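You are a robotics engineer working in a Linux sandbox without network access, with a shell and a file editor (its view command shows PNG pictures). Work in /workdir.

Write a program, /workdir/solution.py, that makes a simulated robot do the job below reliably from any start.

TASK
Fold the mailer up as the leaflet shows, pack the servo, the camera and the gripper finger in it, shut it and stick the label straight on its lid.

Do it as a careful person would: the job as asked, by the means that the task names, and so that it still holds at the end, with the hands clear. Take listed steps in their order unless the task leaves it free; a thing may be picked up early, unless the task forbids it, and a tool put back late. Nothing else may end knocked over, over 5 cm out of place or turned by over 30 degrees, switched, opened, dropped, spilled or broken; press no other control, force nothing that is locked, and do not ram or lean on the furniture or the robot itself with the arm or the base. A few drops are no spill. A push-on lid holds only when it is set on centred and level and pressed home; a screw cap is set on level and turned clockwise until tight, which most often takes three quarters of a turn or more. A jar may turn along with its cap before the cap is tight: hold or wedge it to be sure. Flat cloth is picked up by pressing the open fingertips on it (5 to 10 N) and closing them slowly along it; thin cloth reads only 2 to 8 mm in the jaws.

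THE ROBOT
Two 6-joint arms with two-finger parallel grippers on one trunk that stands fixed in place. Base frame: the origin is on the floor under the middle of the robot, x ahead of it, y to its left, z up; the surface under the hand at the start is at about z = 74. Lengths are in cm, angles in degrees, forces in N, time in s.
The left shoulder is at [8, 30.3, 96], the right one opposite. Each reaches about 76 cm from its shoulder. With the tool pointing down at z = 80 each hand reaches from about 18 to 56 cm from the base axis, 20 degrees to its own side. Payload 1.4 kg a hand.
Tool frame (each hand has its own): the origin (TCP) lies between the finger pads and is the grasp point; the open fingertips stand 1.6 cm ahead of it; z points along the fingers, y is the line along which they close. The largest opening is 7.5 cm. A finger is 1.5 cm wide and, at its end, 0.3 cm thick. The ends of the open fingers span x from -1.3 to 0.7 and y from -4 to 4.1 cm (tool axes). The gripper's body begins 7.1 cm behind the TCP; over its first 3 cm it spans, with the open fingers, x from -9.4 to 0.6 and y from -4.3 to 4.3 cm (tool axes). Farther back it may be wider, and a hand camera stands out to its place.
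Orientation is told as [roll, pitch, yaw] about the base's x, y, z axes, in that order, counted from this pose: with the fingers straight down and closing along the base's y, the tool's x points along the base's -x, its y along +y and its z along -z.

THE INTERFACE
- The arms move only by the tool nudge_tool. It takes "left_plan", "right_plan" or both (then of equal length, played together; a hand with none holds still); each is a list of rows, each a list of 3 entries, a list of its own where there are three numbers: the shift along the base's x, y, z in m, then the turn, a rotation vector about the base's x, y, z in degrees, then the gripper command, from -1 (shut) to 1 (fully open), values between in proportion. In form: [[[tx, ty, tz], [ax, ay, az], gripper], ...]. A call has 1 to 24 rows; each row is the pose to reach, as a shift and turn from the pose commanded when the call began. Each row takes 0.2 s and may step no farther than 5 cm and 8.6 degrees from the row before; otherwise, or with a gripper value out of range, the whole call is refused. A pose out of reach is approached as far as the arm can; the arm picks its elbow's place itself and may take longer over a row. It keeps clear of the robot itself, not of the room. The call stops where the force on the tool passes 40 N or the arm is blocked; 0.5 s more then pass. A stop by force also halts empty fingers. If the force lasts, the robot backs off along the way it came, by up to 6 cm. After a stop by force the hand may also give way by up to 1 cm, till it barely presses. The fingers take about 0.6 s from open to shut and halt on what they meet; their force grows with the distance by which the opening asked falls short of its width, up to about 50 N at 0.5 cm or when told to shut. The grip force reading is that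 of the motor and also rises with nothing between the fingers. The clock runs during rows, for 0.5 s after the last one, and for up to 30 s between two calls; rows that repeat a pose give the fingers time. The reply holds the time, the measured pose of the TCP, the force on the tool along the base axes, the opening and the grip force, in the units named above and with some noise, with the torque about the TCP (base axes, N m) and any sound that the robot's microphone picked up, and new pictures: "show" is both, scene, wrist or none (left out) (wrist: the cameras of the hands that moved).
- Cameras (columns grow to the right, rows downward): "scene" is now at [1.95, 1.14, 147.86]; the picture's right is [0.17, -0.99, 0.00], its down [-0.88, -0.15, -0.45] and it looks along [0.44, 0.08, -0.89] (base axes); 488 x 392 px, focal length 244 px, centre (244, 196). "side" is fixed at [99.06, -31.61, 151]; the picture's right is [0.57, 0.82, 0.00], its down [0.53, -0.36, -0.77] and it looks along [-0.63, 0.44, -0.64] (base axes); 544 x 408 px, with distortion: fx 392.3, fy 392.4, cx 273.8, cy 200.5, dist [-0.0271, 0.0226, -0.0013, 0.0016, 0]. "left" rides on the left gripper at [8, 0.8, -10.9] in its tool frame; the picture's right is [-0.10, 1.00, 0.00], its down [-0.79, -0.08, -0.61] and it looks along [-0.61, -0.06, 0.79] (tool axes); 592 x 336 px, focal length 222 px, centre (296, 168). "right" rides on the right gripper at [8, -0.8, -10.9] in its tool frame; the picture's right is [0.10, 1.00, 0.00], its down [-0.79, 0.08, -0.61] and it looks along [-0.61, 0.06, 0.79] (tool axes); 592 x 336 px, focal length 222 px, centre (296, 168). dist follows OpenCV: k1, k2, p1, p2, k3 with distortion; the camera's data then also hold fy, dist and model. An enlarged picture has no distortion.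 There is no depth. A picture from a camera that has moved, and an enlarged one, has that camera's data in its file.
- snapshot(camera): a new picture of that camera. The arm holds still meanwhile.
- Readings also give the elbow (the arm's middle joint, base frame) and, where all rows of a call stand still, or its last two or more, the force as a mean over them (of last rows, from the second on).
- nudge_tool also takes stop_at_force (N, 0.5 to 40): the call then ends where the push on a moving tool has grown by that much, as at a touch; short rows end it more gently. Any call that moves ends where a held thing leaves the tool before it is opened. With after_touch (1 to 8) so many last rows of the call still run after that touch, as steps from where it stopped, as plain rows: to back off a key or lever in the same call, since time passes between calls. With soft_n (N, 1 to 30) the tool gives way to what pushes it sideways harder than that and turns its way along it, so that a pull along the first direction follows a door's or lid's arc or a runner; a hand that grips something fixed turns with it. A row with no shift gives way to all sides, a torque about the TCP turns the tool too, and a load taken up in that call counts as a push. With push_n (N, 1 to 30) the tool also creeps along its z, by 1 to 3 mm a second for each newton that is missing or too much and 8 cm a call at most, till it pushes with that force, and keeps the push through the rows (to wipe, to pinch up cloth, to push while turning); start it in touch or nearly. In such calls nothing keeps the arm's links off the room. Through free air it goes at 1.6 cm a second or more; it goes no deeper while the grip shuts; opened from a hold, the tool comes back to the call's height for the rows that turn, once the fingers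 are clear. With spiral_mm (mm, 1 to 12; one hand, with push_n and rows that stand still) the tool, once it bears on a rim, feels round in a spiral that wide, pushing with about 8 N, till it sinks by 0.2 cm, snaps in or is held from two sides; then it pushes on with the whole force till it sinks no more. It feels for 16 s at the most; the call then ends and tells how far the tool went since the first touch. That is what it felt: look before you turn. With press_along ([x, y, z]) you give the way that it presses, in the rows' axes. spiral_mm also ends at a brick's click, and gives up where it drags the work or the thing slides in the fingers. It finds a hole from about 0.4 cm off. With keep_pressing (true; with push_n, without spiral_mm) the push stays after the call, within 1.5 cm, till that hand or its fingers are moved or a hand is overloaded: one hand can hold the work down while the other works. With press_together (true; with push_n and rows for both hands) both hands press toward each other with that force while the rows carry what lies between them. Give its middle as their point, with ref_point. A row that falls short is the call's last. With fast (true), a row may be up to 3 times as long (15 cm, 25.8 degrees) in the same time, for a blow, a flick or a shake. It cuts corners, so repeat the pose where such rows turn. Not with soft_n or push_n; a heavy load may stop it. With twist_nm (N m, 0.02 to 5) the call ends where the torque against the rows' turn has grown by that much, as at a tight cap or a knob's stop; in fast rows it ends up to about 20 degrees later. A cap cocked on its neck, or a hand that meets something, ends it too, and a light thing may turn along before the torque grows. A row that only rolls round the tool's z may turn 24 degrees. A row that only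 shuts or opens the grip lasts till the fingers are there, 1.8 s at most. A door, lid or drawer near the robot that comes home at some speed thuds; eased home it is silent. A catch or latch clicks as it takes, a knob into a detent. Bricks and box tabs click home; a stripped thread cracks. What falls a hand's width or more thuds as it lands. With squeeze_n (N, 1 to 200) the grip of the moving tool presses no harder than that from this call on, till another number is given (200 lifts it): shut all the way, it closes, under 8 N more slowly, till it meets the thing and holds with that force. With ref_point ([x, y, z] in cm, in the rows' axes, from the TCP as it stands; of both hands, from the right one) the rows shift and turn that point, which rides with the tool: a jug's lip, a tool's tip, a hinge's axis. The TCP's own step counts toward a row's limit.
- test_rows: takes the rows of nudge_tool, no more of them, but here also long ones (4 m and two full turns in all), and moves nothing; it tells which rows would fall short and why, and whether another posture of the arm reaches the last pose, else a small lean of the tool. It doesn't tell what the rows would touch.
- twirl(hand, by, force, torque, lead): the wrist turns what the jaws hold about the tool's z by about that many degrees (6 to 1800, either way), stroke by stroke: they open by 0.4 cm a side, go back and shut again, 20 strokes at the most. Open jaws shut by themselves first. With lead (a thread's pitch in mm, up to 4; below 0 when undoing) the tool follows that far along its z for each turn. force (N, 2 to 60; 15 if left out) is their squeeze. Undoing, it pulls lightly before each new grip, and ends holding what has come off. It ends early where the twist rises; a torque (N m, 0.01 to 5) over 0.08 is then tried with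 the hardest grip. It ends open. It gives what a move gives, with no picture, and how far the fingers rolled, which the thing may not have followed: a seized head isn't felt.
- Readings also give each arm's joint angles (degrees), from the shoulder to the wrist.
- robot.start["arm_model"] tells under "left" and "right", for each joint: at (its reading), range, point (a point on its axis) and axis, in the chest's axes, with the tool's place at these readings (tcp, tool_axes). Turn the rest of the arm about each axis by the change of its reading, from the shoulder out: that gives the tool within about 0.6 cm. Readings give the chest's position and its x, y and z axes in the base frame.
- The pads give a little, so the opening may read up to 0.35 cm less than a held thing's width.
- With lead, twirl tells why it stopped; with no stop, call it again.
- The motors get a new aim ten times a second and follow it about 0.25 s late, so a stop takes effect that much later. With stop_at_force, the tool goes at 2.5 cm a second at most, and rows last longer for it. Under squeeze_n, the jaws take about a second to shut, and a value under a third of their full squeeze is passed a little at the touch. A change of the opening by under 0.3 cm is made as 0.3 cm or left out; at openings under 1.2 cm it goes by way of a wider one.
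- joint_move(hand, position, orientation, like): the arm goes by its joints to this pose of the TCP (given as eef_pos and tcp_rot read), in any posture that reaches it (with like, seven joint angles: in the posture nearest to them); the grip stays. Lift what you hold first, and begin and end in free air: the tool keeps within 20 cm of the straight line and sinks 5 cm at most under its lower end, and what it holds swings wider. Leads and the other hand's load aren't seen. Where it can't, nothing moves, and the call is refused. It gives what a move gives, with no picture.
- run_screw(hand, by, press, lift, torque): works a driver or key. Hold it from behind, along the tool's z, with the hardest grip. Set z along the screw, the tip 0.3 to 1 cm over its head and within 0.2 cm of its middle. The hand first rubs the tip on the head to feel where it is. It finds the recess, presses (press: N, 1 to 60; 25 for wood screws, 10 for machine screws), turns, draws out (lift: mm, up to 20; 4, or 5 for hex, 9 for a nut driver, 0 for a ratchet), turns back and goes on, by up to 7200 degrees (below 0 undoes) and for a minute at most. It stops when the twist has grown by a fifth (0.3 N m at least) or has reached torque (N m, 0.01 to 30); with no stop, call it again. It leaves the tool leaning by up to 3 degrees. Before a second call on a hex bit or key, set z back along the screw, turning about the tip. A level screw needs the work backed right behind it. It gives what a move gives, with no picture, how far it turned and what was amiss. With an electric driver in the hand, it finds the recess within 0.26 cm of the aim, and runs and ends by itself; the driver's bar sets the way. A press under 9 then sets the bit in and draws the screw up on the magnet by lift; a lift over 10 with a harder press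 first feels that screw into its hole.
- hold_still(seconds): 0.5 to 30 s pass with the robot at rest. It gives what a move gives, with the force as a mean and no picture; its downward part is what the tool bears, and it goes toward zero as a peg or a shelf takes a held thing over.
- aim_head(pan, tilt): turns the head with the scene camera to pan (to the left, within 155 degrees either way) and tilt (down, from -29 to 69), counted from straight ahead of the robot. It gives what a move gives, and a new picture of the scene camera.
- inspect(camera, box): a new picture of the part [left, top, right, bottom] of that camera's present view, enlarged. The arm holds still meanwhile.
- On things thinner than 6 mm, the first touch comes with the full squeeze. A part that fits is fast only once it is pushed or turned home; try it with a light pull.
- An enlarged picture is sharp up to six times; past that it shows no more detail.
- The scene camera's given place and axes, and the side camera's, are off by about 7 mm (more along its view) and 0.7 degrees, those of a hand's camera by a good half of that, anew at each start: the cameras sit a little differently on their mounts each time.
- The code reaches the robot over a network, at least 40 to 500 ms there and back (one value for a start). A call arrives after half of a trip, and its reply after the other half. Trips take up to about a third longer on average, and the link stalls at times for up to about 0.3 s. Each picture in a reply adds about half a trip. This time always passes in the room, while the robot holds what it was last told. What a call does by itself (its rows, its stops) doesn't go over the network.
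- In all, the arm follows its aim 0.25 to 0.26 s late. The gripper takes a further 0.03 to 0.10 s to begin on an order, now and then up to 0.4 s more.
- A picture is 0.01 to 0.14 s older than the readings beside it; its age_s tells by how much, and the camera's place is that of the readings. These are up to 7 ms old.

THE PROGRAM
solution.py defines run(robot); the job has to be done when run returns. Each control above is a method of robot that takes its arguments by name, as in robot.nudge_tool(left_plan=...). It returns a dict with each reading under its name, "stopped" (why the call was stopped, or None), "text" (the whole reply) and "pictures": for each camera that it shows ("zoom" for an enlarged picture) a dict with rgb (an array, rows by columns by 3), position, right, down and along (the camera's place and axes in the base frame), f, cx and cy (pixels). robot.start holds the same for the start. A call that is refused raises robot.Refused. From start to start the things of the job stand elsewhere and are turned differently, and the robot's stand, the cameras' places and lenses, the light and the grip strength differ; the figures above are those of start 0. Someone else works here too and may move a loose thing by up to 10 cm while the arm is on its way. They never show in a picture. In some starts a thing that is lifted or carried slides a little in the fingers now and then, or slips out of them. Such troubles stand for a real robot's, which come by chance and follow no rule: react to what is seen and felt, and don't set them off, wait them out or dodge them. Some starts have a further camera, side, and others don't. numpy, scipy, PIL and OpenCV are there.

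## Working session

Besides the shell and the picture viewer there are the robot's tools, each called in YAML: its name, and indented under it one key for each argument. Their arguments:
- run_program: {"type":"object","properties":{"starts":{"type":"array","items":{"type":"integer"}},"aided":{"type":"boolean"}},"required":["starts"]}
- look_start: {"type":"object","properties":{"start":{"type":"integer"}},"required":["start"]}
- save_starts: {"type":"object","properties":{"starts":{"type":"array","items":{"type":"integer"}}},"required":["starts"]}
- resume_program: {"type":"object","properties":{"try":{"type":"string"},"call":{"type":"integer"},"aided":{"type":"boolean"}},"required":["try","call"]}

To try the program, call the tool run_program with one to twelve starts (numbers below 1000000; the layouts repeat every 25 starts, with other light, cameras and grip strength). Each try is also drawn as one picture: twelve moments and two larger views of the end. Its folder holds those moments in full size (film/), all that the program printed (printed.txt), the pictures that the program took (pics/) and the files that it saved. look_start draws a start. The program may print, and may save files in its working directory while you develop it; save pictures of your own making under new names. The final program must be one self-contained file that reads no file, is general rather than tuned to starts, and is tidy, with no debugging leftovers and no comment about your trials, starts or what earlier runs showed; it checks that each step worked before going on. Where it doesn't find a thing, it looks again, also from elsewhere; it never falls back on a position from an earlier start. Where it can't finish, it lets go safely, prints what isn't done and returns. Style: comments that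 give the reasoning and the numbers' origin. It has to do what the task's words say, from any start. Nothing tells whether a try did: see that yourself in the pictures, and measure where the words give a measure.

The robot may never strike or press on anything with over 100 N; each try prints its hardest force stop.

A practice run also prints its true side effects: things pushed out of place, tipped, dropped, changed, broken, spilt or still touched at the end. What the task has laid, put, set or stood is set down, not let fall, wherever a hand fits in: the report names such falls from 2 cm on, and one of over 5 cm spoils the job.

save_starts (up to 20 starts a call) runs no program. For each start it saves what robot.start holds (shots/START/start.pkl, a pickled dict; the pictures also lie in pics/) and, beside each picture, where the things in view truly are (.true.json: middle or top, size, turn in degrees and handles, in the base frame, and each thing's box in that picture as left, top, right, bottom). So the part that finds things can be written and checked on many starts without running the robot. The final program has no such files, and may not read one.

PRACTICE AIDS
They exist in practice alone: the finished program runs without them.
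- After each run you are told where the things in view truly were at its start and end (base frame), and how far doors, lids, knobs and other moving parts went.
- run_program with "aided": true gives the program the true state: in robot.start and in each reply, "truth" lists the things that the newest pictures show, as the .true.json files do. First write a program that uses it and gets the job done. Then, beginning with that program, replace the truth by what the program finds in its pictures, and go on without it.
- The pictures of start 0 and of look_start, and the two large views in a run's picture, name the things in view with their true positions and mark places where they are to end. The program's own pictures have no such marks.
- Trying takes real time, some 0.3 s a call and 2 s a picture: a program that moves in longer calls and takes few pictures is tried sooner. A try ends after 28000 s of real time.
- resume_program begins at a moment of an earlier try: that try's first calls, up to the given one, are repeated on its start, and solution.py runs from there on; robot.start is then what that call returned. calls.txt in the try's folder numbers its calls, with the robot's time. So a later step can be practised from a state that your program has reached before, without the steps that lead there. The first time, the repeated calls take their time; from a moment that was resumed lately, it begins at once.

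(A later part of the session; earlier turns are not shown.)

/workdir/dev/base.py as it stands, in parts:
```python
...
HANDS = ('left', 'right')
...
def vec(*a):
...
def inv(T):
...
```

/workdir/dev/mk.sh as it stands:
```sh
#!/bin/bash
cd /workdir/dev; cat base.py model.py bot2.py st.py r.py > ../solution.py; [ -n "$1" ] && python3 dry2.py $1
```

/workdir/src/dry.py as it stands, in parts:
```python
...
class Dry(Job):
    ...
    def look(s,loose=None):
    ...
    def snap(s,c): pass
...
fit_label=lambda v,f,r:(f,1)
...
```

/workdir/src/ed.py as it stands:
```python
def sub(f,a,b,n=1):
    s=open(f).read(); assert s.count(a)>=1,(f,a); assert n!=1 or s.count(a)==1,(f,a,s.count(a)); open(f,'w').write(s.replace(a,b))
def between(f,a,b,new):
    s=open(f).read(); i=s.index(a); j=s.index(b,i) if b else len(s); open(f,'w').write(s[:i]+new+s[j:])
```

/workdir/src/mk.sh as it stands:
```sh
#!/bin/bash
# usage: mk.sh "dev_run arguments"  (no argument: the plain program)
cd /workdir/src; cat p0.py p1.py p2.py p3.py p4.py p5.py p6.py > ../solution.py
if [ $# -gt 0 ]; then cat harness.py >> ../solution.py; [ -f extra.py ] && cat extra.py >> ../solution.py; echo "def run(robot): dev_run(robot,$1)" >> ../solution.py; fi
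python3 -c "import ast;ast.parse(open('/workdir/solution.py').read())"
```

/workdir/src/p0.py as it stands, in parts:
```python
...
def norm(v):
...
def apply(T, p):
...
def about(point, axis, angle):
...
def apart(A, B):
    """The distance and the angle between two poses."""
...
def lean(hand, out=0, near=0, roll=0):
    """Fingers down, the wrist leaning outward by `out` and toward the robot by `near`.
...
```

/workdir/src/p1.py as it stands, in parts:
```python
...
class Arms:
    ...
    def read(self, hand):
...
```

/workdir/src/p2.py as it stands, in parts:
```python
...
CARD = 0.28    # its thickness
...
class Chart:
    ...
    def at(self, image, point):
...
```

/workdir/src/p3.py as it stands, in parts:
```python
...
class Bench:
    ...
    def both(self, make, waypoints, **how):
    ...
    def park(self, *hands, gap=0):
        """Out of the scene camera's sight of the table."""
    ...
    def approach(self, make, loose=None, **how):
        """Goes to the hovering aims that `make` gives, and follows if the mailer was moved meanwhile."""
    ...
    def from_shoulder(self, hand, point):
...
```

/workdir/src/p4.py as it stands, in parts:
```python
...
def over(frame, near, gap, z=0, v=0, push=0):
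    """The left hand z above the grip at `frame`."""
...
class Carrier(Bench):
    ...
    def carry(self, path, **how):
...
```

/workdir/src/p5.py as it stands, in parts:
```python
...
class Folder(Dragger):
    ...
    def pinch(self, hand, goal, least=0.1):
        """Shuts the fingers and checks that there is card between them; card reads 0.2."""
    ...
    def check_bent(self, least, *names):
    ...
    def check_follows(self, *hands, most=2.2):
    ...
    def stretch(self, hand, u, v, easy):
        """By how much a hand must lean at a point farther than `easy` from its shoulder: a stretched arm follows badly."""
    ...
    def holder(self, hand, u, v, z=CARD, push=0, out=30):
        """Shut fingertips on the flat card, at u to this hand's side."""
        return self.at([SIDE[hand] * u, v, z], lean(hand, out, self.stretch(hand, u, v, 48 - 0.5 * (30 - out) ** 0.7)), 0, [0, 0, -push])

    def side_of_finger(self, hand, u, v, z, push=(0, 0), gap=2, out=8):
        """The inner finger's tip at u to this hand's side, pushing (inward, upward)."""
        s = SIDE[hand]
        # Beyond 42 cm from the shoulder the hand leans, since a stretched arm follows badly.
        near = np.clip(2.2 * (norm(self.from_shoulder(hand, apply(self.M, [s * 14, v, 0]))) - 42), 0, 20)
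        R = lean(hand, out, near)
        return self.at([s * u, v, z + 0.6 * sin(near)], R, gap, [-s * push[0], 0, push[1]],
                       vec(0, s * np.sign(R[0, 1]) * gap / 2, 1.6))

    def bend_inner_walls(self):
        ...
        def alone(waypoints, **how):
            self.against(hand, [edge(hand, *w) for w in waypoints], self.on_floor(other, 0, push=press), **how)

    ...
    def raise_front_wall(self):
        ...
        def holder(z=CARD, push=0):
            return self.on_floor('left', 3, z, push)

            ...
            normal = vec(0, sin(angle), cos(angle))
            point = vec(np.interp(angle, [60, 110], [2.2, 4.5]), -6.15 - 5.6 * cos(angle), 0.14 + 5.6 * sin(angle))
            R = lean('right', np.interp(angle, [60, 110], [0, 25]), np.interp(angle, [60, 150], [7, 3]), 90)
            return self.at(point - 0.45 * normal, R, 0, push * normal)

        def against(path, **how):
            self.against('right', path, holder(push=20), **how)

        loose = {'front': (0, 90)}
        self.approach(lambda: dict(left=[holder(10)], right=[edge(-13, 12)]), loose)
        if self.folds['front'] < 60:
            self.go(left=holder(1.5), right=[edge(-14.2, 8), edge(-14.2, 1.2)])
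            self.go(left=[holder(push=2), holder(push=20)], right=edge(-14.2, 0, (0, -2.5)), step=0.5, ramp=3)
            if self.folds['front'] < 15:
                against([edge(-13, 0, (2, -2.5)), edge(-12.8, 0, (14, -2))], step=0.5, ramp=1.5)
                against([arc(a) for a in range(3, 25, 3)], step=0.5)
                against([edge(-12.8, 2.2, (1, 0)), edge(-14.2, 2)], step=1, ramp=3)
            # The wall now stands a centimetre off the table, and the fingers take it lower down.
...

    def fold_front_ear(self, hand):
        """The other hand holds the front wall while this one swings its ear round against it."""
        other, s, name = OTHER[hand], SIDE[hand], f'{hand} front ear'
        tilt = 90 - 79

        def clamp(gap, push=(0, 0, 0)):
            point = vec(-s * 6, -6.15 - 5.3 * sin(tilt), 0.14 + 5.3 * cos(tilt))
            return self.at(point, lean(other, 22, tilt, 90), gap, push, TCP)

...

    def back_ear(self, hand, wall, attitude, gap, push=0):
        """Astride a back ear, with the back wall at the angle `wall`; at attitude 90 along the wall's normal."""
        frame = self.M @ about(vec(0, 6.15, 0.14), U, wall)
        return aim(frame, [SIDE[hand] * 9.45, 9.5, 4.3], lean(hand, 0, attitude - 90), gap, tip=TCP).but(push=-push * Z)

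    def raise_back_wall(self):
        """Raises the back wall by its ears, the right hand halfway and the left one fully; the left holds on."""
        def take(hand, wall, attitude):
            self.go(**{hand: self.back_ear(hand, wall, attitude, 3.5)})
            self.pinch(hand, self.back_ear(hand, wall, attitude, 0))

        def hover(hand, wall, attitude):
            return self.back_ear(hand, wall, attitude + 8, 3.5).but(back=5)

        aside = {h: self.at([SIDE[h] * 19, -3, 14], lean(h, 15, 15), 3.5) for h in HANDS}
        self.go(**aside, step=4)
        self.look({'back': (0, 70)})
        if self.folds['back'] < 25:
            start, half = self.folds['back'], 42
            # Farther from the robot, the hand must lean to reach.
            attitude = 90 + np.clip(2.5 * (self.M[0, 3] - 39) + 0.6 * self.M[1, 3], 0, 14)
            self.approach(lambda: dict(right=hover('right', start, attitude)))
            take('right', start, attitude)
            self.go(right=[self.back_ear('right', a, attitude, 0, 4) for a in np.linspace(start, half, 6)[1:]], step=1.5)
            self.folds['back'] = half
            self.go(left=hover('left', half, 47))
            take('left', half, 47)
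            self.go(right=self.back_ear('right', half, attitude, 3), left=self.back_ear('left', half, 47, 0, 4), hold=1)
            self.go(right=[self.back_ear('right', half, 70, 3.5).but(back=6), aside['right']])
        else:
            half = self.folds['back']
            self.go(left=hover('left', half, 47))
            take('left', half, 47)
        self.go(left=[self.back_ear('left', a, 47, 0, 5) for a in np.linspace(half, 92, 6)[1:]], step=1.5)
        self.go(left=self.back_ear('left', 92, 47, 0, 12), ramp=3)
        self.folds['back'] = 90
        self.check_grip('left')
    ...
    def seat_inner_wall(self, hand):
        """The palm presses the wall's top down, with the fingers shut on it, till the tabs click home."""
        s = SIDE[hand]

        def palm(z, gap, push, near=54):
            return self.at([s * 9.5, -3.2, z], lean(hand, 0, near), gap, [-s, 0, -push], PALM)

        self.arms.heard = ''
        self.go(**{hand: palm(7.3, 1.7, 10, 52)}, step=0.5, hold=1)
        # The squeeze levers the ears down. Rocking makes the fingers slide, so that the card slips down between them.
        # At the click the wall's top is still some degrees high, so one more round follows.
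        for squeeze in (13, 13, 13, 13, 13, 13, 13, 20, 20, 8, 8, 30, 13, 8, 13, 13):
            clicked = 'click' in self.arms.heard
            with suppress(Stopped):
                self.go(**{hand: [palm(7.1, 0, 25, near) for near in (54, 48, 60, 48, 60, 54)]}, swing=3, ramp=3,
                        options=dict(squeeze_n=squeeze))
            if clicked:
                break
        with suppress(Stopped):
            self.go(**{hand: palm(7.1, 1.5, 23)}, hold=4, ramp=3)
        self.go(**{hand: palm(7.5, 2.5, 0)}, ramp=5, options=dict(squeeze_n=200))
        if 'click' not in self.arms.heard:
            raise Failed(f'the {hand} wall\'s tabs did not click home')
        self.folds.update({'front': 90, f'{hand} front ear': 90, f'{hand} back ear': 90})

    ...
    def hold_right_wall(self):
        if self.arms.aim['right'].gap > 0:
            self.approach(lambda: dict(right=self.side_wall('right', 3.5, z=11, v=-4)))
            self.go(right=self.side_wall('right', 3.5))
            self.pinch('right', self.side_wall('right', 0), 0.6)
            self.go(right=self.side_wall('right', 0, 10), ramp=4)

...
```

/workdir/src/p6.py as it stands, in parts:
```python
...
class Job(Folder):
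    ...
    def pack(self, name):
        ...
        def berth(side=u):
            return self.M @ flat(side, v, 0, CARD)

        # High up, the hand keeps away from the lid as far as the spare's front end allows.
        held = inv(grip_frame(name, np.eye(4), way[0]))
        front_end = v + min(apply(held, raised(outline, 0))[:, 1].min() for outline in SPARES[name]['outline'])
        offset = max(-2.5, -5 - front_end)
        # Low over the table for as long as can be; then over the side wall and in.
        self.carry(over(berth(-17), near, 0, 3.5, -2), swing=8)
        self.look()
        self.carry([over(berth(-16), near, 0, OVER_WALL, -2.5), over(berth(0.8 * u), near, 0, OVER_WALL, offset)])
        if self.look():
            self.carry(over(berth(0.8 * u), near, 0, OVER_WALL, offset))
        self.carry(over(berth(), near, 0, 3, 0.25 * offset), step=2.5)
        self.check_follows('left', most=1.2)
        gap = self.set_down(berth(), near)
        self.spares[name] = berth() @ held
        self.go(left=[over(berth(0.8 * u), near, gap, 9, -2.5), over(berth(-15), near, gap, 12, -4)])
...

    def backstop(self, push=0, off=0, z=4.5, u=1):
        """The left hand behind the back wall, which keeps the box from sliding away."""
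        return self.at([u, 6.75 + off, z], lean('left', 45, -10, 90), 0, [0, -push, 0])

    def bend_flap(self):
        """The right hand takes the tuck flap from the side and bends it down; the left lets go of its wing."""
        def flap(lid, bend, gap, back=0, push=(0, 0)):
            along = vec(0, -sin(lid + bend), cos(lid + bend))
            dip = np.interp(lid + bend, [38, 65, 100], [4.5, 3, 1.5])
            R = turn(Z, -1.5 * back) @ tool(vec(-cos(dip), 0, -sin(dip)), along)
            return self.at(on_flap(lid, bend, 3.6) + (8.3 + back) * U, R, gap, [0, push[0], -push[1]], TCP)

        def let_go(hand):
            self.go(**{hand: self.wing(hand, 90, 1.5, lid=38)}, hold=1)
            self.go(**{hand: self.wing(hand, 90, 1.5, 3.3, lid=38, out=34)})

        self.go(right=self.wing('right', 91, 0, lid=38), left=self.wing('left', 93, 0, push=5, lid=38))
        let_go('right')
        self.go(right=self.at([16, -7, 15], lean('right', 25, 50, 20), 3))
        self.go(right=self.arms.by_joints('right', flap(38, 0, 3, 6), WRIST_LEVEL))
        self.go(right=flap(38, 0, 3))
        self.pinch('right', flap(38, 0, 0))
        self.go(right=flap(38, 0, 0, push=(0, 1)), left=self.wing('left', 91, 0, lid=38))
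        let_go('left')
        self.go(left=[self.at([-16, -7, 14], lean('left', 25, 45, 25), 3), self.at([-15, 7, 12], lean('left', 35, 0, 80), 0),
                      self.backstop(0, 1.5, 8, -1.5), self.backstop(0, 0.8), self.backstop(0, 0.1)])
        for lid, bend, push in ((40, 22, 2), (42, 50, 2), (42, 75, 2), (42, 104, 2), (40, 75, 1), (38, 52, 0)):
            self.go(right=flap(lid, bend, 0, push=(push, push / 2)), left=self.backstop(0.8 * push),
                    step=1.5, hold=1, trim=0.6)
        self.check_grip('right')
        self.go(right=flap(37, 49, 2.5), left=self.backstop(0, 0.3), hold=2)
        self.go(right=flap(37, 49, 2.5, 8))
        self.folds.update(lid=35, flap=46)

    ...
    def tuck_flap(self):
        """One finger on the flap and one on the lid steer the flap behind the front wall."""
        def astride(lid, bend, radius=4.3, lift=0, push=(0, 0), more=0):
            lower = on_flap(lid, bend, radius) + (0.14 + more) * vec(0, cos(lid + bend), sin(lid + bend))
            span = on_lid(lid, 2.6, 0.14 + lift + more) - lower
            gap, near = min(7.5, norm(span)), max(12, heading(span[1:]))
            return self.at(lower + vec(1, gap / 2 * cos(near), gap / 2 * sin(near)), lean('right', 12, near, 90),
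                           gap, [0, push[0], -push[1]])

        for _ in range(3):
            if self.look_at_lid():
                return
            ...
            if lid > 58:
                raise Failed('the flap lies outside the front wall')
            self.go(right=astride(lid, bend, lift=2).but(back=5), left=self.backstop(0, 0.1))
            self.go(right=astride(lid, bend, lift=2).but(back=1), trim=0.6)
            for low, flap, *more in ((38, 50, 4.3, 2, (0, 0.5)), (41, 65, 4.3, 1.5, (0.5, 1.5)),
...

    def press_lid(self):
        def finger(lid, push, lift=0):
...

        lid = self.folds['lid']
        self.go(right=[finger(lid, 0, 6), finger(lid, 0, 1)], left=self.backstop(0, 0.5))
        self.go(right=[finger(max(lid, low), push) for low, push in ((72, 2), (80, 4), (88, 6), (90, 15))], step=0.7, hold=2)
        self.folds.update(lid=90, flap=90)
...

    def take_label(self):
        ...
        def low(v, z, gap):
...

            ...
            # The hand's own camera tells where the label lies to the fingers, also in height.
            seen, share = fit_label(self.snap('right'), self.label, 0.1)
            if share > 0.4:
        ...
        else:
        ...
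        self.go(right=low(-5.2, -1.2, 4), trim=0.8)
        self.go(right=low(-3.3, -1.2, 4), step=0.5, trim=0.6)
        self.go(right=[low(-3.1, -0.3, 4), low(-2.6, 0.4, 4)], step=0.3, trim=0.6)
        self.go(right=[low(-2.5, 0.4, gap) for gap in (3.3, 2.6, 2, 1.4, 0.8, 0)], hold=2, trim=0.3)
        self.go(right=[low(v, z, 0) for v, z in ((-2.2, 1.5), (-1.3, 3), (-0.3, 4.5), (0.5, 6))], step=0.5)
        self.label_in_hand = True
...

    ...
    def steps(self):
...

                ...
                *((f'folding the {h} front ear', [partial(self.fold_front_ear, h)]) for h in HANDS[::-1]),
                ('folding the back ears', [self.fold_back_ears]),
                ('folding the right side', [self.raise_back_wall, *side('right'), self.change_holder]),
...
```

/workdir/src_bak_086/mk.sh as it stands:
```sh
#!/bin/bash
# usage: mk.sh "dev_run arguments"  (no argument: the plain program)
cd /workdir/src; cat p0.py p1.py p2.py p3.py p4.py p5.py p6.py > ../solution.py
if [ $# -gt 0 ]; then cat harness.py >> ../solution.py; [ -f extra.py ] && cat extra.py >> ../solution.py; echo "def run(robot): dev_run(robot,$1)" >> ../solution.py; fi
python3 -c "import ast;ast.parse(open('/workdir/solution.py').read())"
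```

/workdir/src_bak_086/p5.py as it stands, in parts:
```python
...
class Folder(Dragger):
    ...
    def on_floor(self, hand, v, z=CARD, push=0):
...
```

```bash
cd /workdir/src; python3 - <<'E'
from ed import *
sub('p5.py',"self.stretch(hand, u, v, 48 - 0.5 * (30 - out) ** 0.7)), 0, [0, 0, -push])","self.stretch(hand, u, v, 42 + out / 6)), 0, [0, 0, -push])")
sub('p5.py','''        # Beyond 42 cm from the shoulder the hand leans, since a stretched arm follows badly.
        near = np.clip(2.2 * (norm(self.from_shoulder(hand, apply(self.M, [s * 14, v, 0]))) - 42), 0, 20)
''','''        near = self.stretch(hand, 14, v, 42)
''')
sub('p5.py',"self.on_floor(other, 0, push=press), **how)","self.holder(other, 4, 0, push=press), **how)")
s=open('p5.py').read(); s=s.replace("self.on_floor(other, 0","self.holder(other, 4, 0").replace("self.on_floor('left', 3, z, push)","self.holder('left', 2.5 + 0.25 * far, 3, z, push)"); open('p5.py','w').write(s)
sub('p5.py',"        loose = {'front': (0, 90)}\n","        loose, far = {'front': (0, 90)}, max(0, self.M[0, 3] - 40)\n")
between('p5.py',"    def fold_front_ear(self, hand):","    def back_ear(self",'''    def clamp(self, hand, gap, push=(0, 0, 0)):
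        """Astride the front wall, which leans outward by 11 degrees."""
        point = vec(SIDE[hand] * 6, -6.15 - 5.3 * sin(11), 0.14 + 5.3 * cos(11))
        return self.at(point, lean(hand, 22, 11, 90), gap, push, TCP)

    def take_front_wall(self, hand, meanwhile=dict):
        """Grips the front wall, and by it moves the mailer to where the hands reach all of it."""
        self.approach(lambda: {hand: self.clamp(hand, 4.5).but(back=7), **meanwhile()})
        self.go(**{hand: self.clamp(hand, 4.5)})
        self.pinch(hand, self.clamp(hand, 0))
        self.M = self.fold_place
        self.go(**{hand: self.clamp(hand, 0)}, **meanwhile(), step=1.2, swing=2, hold=1)
        self.go(**{hand: self.clamp(hand, 0, -13 * Z)}, ramp=3, trim=0.6)

    def leave_front_wall(self, hand):
        self.go(**{hand: self.clamp(hand, 0)}, ramp=4)
        self.go(**{hand: self.clamp(hand, 2.5)}, hold=1)
        self.go(**{hand: self.clamp(hand, 2.5).but(back=7)})

    def centre_blank(self):
        """Brings the half-folded mailer back if it has been moved."""
        self.look()
        if max(np.divide(apart(self.M, self.fold_place), (2.5, 6))) > 1:
            self.park()
            hand = 'left' if self.M[1, 3] > 0 else 'right'
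            self.take_front_wall(hand)
            self.leave_front_wall(hand)
            self.look()

    def fold_front_ear(self, hand):
        """The other hand holds the front wall while this one swings its ear round against it."""
        other, s = OTHER[hand], SIDE[hand]

        def behind(angle, push=0, off=0.9):
            wall = self.M @ about(vec(0, -6.15, 0.14), U, 11)
            along, normal = vec(s * cos(angle), sin(angle), 0), vec(-s * sin(angle), cos(angle), 0)
            R = lean(hand, np.interp(angle, [0, 90, 170], [32, 30, 20]), np.interp(angle, [0, 90, 160], [0, -5, -10]),
                     np.interp(angle, [60, 140], [90, 0]))
            return aim(wall, vec(s * 9.49, -6.15, 3.6) + 4 * along - off * normal, R, 0, push * normal)

        def against(path, **how):
            self.against(hand, path, self.clamp(other, 0, -13 * Z), **how)

        self.take_front_wall(other, lambda: {hand: behind(-3, off=2.2).but(back=10)})
        self.look()
        against([behind(-3, off=2.2).but(back=7), behind(-3, off=2.2)])
        against([behind(a, np.interp(a, [-3, 12, 170], [0, 2, 2.5])) for a in range(0, 169, 12)], step=1.5, hold=2)
        self.check_follows(hand)
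        against([behind(a, f) for a, f in ((165, 2), (150, 1.5), (135, 1), (120, 0.6), (105, 0), (90, 0))], step=2)
        self.folds[f'{hand} front ear'] = 92
        self.go(**{hand: [behind(90, off=1.4), behind(90, off=1.4).but(back=9)], other: self.clamp(other, 0)}, ramp=4)
        self.leave_front_wall(other)

    def fold_back_ear(self, hand):
        """Lifts a back ear by friction, then gets under it and lays it over on the back wall."""
        other, name = OTHER[hand], f'{hand} back ear'

        def holder(z=CARD, push=0):
            return self.holder(other, 2.5, 5, z, push, out=18)

        def edge(u, z, push=(0, 0), gap=2, out=8):
            return self.side_of_finger(hand, u, 9, z, push, gap, out)

        def arc(angle):
            along, across = np.interp(angle, [0, 18, 36], [10, 10, 5]), np.interp(angle, [0, 6, 20], [-1, 0.2, 1.5])
            push = along * cos(angle) + across * sin(angle), across * cos(angle) - along * sin(angle) * (angle > 9)
            return 9.49 + 5.5 * cos(angle), 5.8 * sin(angle), push

        def behind(angle, push):
            return (9.49 + 4.3 * cos(angle) + 0.5 * sin(angle), 0.14 + 4.3 * sin(angle) - 0.5 * cos(angle),
                    (push * sin(angle), push * cos(angle)), 0, np.interp(angle, [45, 110], [8, 20]))

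        def against(waypoints, **how):
            self.against(hand, [edge(*w) for w in waypoints], holder(push=press), **how)

        loose, press = {name: (0, 110)}, 18
        self.centre_blank()
        self.both(lambda h: self.at([SIDE[h] * 16, -2, 14], lean(h, 12, 0, 20), 2), [()], step=4.5, swing=8)
        self.approach(lambda: {hand: edge(17.5, 11), other: self.holder(other, 9, 5, 12, out=18)}, loose)
        if self.folds[name] < 70:
            self.go(**{hand: [edge(16.8, 8), edge(16.8, 1.2)], other: [holder(10), holder(1.5)]})
            self.go(**{hand: edge(16.8, 0, (0, -2.5)), other: [holder(push=2), holder(push=press)]}, step=0.5, ramp=3)
            if self.folds[name] < 14:
                against([(15.3, 0, (2, -2.5)), (15, 0, (10, -2))], step=0.5, ramp=1.5)
                against(map(arc, (3, 6, 9, 12, 15, 18, 22, 26, 31, 36)), step=0.5)
                against([(15, 3.3, (0.5, 0)), (17, 3)], step=1, ramp=3)
            press = 9
            against([(16.7, 3, (0, 0), 0), (16.5, 0.2, (0, 0), 0)], step=1.5, ramp=3)
            against([(15, 0.3, (1.5, 0), 0), (14.4, 1.3, (2, 0.3), 0), (13.3, 2.4, (1.8, 0.5), 0),
                     (11.8, 3.6, (1.8, 0.4), 0)], step=0.7)
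            against([behind(a, 2 + (a - 90) / 160) for a in (90, 110, 130, 150, 162, 172)], step=1, hold=2)
            against([behind(a, f) for a, f in ((160, 2), (140, 1.3), (120, 0.7), (100, 0), (80, 0))], step=2)
            self.folds[name] = 90
            self.go(**{hand: [edge(13, 11, gap=0), edge(20, 12, gap=0)],
                       other: [holder(), holder(10), self.holder(other, 12, 3, 12, out=18)]}, ramp=5)
            self.look(loose)
        self.check_bent(70, name)

''')
sub('p5.py',"""        self.go(**aside, step=4)
        self.look({'back': (0, 70)})
""","""        self.go(**aside, step=4)
        self.look({'back': (0, 70)})
        if max(np.divide(apart(self.M, self.fold_place), (2.5, 6))) > 1:
            self.centre_blank()
            self.go(**aside(), step=4)
""")
sub('p5.py',"""        aside = {h: self.at([SIDE[h] * 19, -3, 14], lean(h, 15, 15), 3.5) for h in HANDS}
        self.go(**aside, step=4)
        self.look({'back': (0, 70)})
        if max(np.divide(apart(self.M, self.fold_place), (2.5, 6))) > 1:
            self.centre_blank()
            self.go(**aside(), step=4)
""","""        def aside(hand):
            return self.at([SIDE[hand] * 19, -3, 14], lean(hand, 15, 15), 3.5)

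        self.both(aside, [()], step=4)
        self.centre_blank({'back': (0, 70)})
        self.both(aside, [()], step=4)
""")
sub('p5.py',"aside['right']","aside('right')")
sub('p5.py','''    def centre_blank(self):
        """Brings the half-folded mailer back if it has been moved."""
        self.look()
''','''    def centre_blank(self, loose=None):
        """Looks at the half-folded mailer, and brings it back if it has been moved."""
        self.look(loose)
''')
sub('p5.py',"""            self.leave_front_wall(hand)
            self.look()""","""            self.leave_front_wall(hand)
            self.look(loose)""")
sub('p5.py',"if self.arms.aim['right'].gap > 0:","if not self.arms.aim['right'].push.any():")
between('p5.py',"        self.arms.heard = ''\n","        if 'click' not in",'''        self.arms.heard = ''
        self.go(**{hand: palm(7.3, 1.7, 10, 52)}, step=0.5, hold=1)
        # The squeeze levers the ears down, but its friction holds the card up; so squeeze and press take turns.
        # At the click the wall's top is still some degrees high, so one more round follows.
        for _ in range(10):
            clicked = 'click' in self.arms.heard
            with suppress(Stopped):
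                self.go(**{hand: [palm(7.3, 0, 21, near) for near in (54, 49, 59, 54)]}, swing=3, ramp=3,
                        options=dict(squeeze_n=13))
            with suppress(Stopped):
                self.go(**{hand: [palm(7.2, 1.25, 22), palm(7.2, 1.25, 29)]}, ramp=3, hold=3)
            if clicked:
                break
        self.go(**{hand: palm(7.5, 2.5, 0)}, ramp=5, options=dict(squeeze_n=200))
''')
# ---- p6
sub('p6.py',"('folding the back ears', [self.fold_back_ears]),","*((f'folding the {h} back ear', [partial(self.fold_back_ear, h)]) for h in HANDS),")
sub('p6.py',"""        self.carry(over(berth(-17), near, 0, 3.5, -2), swing=8)
""","""        # The way there leads round the lid's wing, from which even the hand's camera is clear at u = -31.
        now = self.arms.aim['left']
        side, back, _ = apply(inv(self.M), now.T[:3, 3])
        around = [now.but(min(0, -31 - side) * self.M[:3, 0])] if back > -4 else []
        self.carry(around + [over(berth(u), near, 0, 3.5, -2) for u in (-26, -17)], swing=8)
""")
sub('p6.py',"""    def backstop(self, push=0, off=0, z=4.5, u=1):""","""    def backstop(self, push=0, off=0, z=4.8, u=1):""")
sub('p6.py',"""lean('left', 45, -10, 90), 0, [0, -push, 0])
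""","""lean('left', 54, -14, 90), 0, [0, -push, 0])

    def get_behind(self):
        if apart(self.arms.aim['left'].T, self.backstop().T)[0] > 2:
            self.go(left=[self.at([-16, 8, 12], lean('left', 38, -3, 80), 0), self.backstop(0, 2.2, 8, -3), self.backstop(0, 1.5)])
        self.go(left=self.backstop(0, 0.1), step=1)
""")
sub('p6.py',"""        self.go(left=[self.at([-16, -7, 14], lean('left', 25, 45, 25), 3), self.at([-15, 7, 12], lean('left', 35, 0, 80), 0),
                      self.backstop(0, 1.5, 8, -1.5), self.backstop(0, 0.8), self.backstop(0, 0.1)])
""","""        self.go(left=self.at([-16, -7, 14], lean('left', 25, 45, 25), 3))
        self.get_behind()
""")
sub('p6.py',"""            self.go(right=astride(lid, bend, lift=2).but(back=5), left=self.backstop(0, 0.1))
""","""            self.get_behind()
            self.go(right=astride(lid, bend, lift=2).but(back=5))
""")
sub('p6.py',"""        self.go(right=[finger(lid, 0, 6), finger(lid, 0, 1)], left=self.backstop(0, 0.5))
""","""        self.get_behind()
        self.go(right=[finger(lid, 0, 6), finger(lid, 0, 1)], left=self.backstop(0, 0.5))
""")
sub('p6.py',"fit_label(self.snap('right'), self.label, 0.1)","fit_label(self.snap('right'), self.label, 0.03)")
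between('p6.py',"        self.go(right=low(-3.3, -1.2, 4), step=0.5","        self.go(right=[low(v, z, 0) for","""        self.go(right=low(-3.6, -1.2, 4), step=0.5, trim=0.6)
        self.go(right=[low(-3.3, -0.5, 4), low(-2.85, 0, 4)], step=0.3, trim=0.6)
        self.go(right=[low(-2.8, -0.2, gap) for gap in (3.3, 2.6, 2, 1.4, 0.8, 0)], hold=2, trim=0.3)
""")
E
grep -n "def fit_label" -A48 p2.py; python3 dry.py "[7,16]" -u 10 2>&1 | cut -c1-170
```

```text
417:def fit_label(view, frame, rise):
418-    """Fits a label's frame to its bright edge; its height may be off by about `rise`.
419-
420-    Also gives the share of its edge that agrees to 1.5 pixels.
421-    """
422-    _, point, way = along_edges([np.array(LABEL, float)], 0.3)
423-    spread = vec(1, 1, 8, rise)
424-
425-    def state(x):
426-        return pose(frame[:3, 3] + x[[0, 1, 3]], turn(Z, x[2]) @ frame[:3, :3])
427-
428-    def errors(x):
429-        return np.r_[((view.project(apply(state(x), point)) - edge) * normal).sum(1)[clear], x / spread]
430-
431-    x = np.zeros(4)
432-    bright = np.nan_to_num(view.light * np.minimum(view.blue, 1))
433-    for reach in (0.9, 0.5, 0.3):
434-        pixel, ahead, outside = (view.project(apply(state(x), point + d))
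435-                                 for d in (0, 0.05 * way, reach * np.cross(way, Z)))
436-        normal = (ahead - pixel)[:, ::-1] * [-1, 1]
437-        normal /= np.linalg.norm(normal, axis=1)[:, None]
438-        steps = np.linspace(-1, 1, 41)
439-        line = pixel[:, None] + steps[:, None] * (outside - pixel)[:, None]
440-        profile = np.nan_to_num(view.sample(bright, line))
441-        fall = np.clip(profile[:, :-1] - profile[:, 1:], 0, None) ** 3
442-        clear = profile[:, :20].max(1) > 1.25 * profile[:, 20:].min(1)
443-        edge = ((line[:, 1:] + line[:, :-1]) / 2 * fall[..., None]).sum(1) / (fall.sum(1)[:, None] + 1e-12)
444-        x = least_squares(errors, x, loss='cauchy', f_scale=4 * reach, x_scale=spread).x
445-    return state(x), (np.abs(errors(x)[:-4]) < 1.5).sum() / len(point)
446-
447-
448-def spot_held_label(view, frame):
449-    """fit_label for a label that may lie 2 cm and 24 degrees from `frame`."""
450-    inside = raised(list(itertools.product(np.linspace(-2.7, 2.7, 7), np.linspace(-1, 3.7, 6))), 0)
451-
452-    def whiteness(F):
453-        return view.colours(view.project(apply(F, inside)))['silver'].mean()
454-
455-    guesses = [pose(frame[:3, 3] + u * frame[:3, 0] + v * frame[:3, 1], turn(Z, yaw) @ frame[:3, :3])
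456-               for u, v, yaw in itertools.product(np.linspace(-2, 2, 9), (0, -0.7, 0.7, -1.4), range(-24, 25, 8))]
457-    guesses.sort(key=lambda F: 0.002 * apart(F, frame)[1] + 0.02 * apart(F, frame)[0] - whiteness(F))
458-    return max((fit_label(view, F, 0.003) for F in guesses[:3]), key=lambda fit: fit[1])
#### layout 7
  = measuring the blank 0 0
  = finding the things 1 2
  = laying the blank straight 1 2
   take servo (180, 20)
   aside servo [ 44.   19.6 101. ] -> [ 39.  34. 180.]
   stroke [ 33.5  -2.3 -78. ] -> [ 40.  -1. -90.]
  = bending the inner walls 28 43
  = raising the front wall 46 82
   47 [hands cam-body 1.5]
   48 [hands cam-body 2.9]
   49 [hands cam-body 2.2] [l body-table -1.1]
   50 [hands cam-fb 2.6] [l body-table -3.2] [hands cam-fa 1.8] [hands cam-body 1.7] [l motor-table 0.8]
   51 [hands cam-body 2.0] [l body-table -3.2] [l motor-table 0.9] [hands w4-body 2.0] [hands cam-fa 2.7]
   52 [hands cam-fa 2.6] [l body-table -2.8]
   53 [l body-table -1.1]
   54 [hands cam-fb 2.6] [l body-table -2.1] [hands cam-fa 2.4]
   55 [l body-table -2.0]
   56 [l body-table -1.7]
  = folding the right front ear 57 109
  = folding the left front ear 70 134
  = folding the left back ear 83 156
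  = folding the right back ear 95 184
  = folding the right side 107 210
   120 [l cam-table 0.6]
   139 [r cam-table 0.1]
   140 [r cam-table -1.6]
   141 [r cam-table -1.2] [r cam-beam 0.9] [r body-table 0.4]
   142 [r cam-table -0.0]
   ok 147 267 work [ 40.  -1. -90.]
#### layout 16
  = measuring the blank 0 0
  = finding the things 1 2
  = laying the blank straight 1 2
   take camera (180, 20)
   aside camera [ 39.4  15.8 131. ] -> [ 37.5  34.  180. ]
   stroke [  47.6  -10.9 -113. ] -> [ 47.   1. -90.]
  = bending the inner walls 28 42
  = raising the front wall 46 82
   47 [hands cam-body 2.6]
   48 [hands cam-body 2.8]
   49 [l body-table -1.5]
   50 [l body-table -3.5] [l motor-table 0.6] [hands fore-w5 2.7]
   51 [hands fore-body 2.4] [l body-table -3.4] [l motor-table 0.6]
   52 [l body-table -3.2] [l motor-table 0.7]
   53 [l body-table -1.4]
   54 [l body-table -2.6]
   55 [l body-table -2.4]
   56 [l body-table -2.1]
  = folding the right front ear 57 109
  = folding the left front ear 70 134
  = folding the left back ear 83 157
  = folding the right back ear 95 184
  = folding the right side 107 211
   111 [r elbow 44.4]
   112 [r elbow 44.5]
   120 [l cam-table 0.6]
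   139 [r cam-table -0.2]
   140 [r cam-table -2.2] [r body-table 0.7]
   141 [r cam-table -1.8] [r body-table -0.4]
   142 [r cam-table -0.4]
   ok 147 267 work [ 47.   1. -90.]
```

```bash
cd /workdir/src; python3 - <<'E'
from ed import *
sub('p5.py',"""            # Farther from the robot, the hand must lean to reach.
            attitude = 90 + np.clip(2.5 * (self.M[0, 3] - 39) + 0.6 * self.M[1, 3], 0, 14)
""","""            attitude = 90 + min(14, self.stretch('right', 9.45, 9.5, 45))
""")
E
echo "Job.fold_place=flat(38.5,-2,-90)" > extra.py; grep "=== 7,0" ../runs/082_start133/log.txt; ./mk.sh "resume=('082_start133',(7,0)),until=11,tries=2"
```

```text
=== 7,0 folding the back ears call 146 t 325 16:58:03
=== 7,0 folding the back ears call 166 t 370 16:59:13
```

resume_program:
  try: "082_start133"
  call: 146
  aided: true

```text
start 133: the program ran to its end; ended at 584 s after 126 calls; force stops 1, the hardest at 44 N; side effects: none; picture: runs/087_start133/film.png
truly, at the start (base frame, cm): mailer middle [34.5, -18.1, 74.1], turned -77.0 degrees; servo middle [39.2, 15.8, 74.9], turned 118.0 degrees; mailer inside top [34.9, -18.0, 74.3], turned -77.0 degrees; camera middle [44.5, 23.9, 74.9], turned -2.0 degrees; gripper finger middle [52.7, 11.8, 74.9], turned 35.0 degrees; label middle [54.9, -36.8, 81.5], turned -113.0 degrees; mailer left inner wall middle [30.0, 2.1, 74.1], turned to 0.0 degrees (shut 90.0, open 0.0); mailer front wall middle [25.2, -20.2, 74.1], turned to 0.0 degrees (shut 90.0, open 0.0); mailer left wall top middle [30.8, -1.5, 74.1], turned to 0.0 degrees (shut 90.0, open 0.0); mailer right outer wall middle [37.4, -31.0, 74.1], turned to 0.0 degrees (shut 90.0, open 0.0); mailer back wall middle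 [43.9, -16.0, 74.1], turned to -0.0 degrees (shut 90.0, open 0.0); mailer right front ear middle [28.0, -32.1, 74.1], turned to -0.0 degrees (shut 90.0, open 0.0); mailer left outer wall middle [31.6, -5.1, 74.1], turned to 0.0 degrees (shut 90.0, open 0.0); mailer right back ear middle [46.4, -28.0, 74.1], turned to 0.0 degrees (shut 90.0, open 0.0); mailer right wall top middle [38.3, -34.6, 74.1], turned to 0.0 degrees (shut 90.0, open 0.0); mailer left front ear middle [22.6, -8.2, 74.1], turned to -0.0 degrees (shut 90.0, open 0.0)
truly, at the end (base frame, cm): mailer middle [43.1, -0.8, 74.1], turned -91.0 degrees; servo middle [48.0, 22.3, 74.9], turned -179.0 degrees; mailer inside top [43.5, -0.8, 74.3], turned -91.0 degrees; camera middle [42.3, 30.0, 74.9], turned -1.0 degrees; gripper finger middle [55.4, 26.0, 74.9], turned -1.0 degrees; label middle [54.9, -36.8, 81.5], turned -113.0 degrees; mailer right wall top middle [42.9, -10.3, 81.0], turned to 89.6 degrees (shut 90.0, open 0.0); mailer left wall top middle [43.3, 8.7, 81.0], turned to 89.2 degrees (shut 90.0, open 0.0); mailer left front ear middle [39.8, 8.7, 77.5], turned to 89.5 degrees (shut 90.0, open 0.0); mailer right front ear middle [39.5, -10.3, 77.5], turned to 89.5 degrees (shut 90.0, open 0.0); mailer right inner wall middle [43.0, -10.0, 77.6], turned to 89.8 degrees (shut 90.0, open 0.0); mailer right outer wall middle [42.9, -10.7, 77.6], turned to 89.6 degrees (shut 90.0, open 0.0); mailer left inner wall middle [43.2, 8.3, 77.6], turned to 90.2 degrees (shut 90.0, open 0.0); mailer left outer wall middle [43.3, 9.0, 77.6], turned to 89.6 degrees (shut 90.0, open 0.0); mailer right lid wing middle [49.4, -12.2, 87.0], turned to 0.1 degrees (shut 90.0, open 0.0); mailer left lid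 wing middle [49.7, 10.3, 87.0], turned to 0.0 degrees (shut 90.0, open 0.0)
truly, parts that move: mailer left inner wall turns from 90 (shut) to 0 (open) degrees: 0 at the start, 0 to 138.9 on the way, 90.2 at the end; mailer front wall turns from 90 (shut) to 0 (open) degrees: 0 at the start, 0 to 143 on the way, 87.7 at the end; mailer left wall top turns from 90 (shut) to 0 (open) degrees: 0 at the start, -2.1 to 90.7 on the way, 89.2 at the end; mailer right outer wall turns from 90 (shut) to 0 (open) degrees: 0 at the start, -0.1 to 90.4 on the way, 89.6 at the end; mailer back wall turns from 90 (shut) to 0 (open) degrees: -0 at the start, -0 to 88.3 on the way, 87.9 at the end; mailer right front ear turns from 90 (shut) to 0 (open) degrees: -0 at the start, -17.3 to 172 on the way, 89.5 at the end; mailer left outer wall turns from 90 (shut) to 0 (open) degrees: 0 at the start, -0.1 to 90.4 on the way, 89.6 at the end; mailer right back ear turns from 90 (shut) to 0 (open) degrees: 0 at the start, 0 to 172 on the way, 89.5 at the end
```

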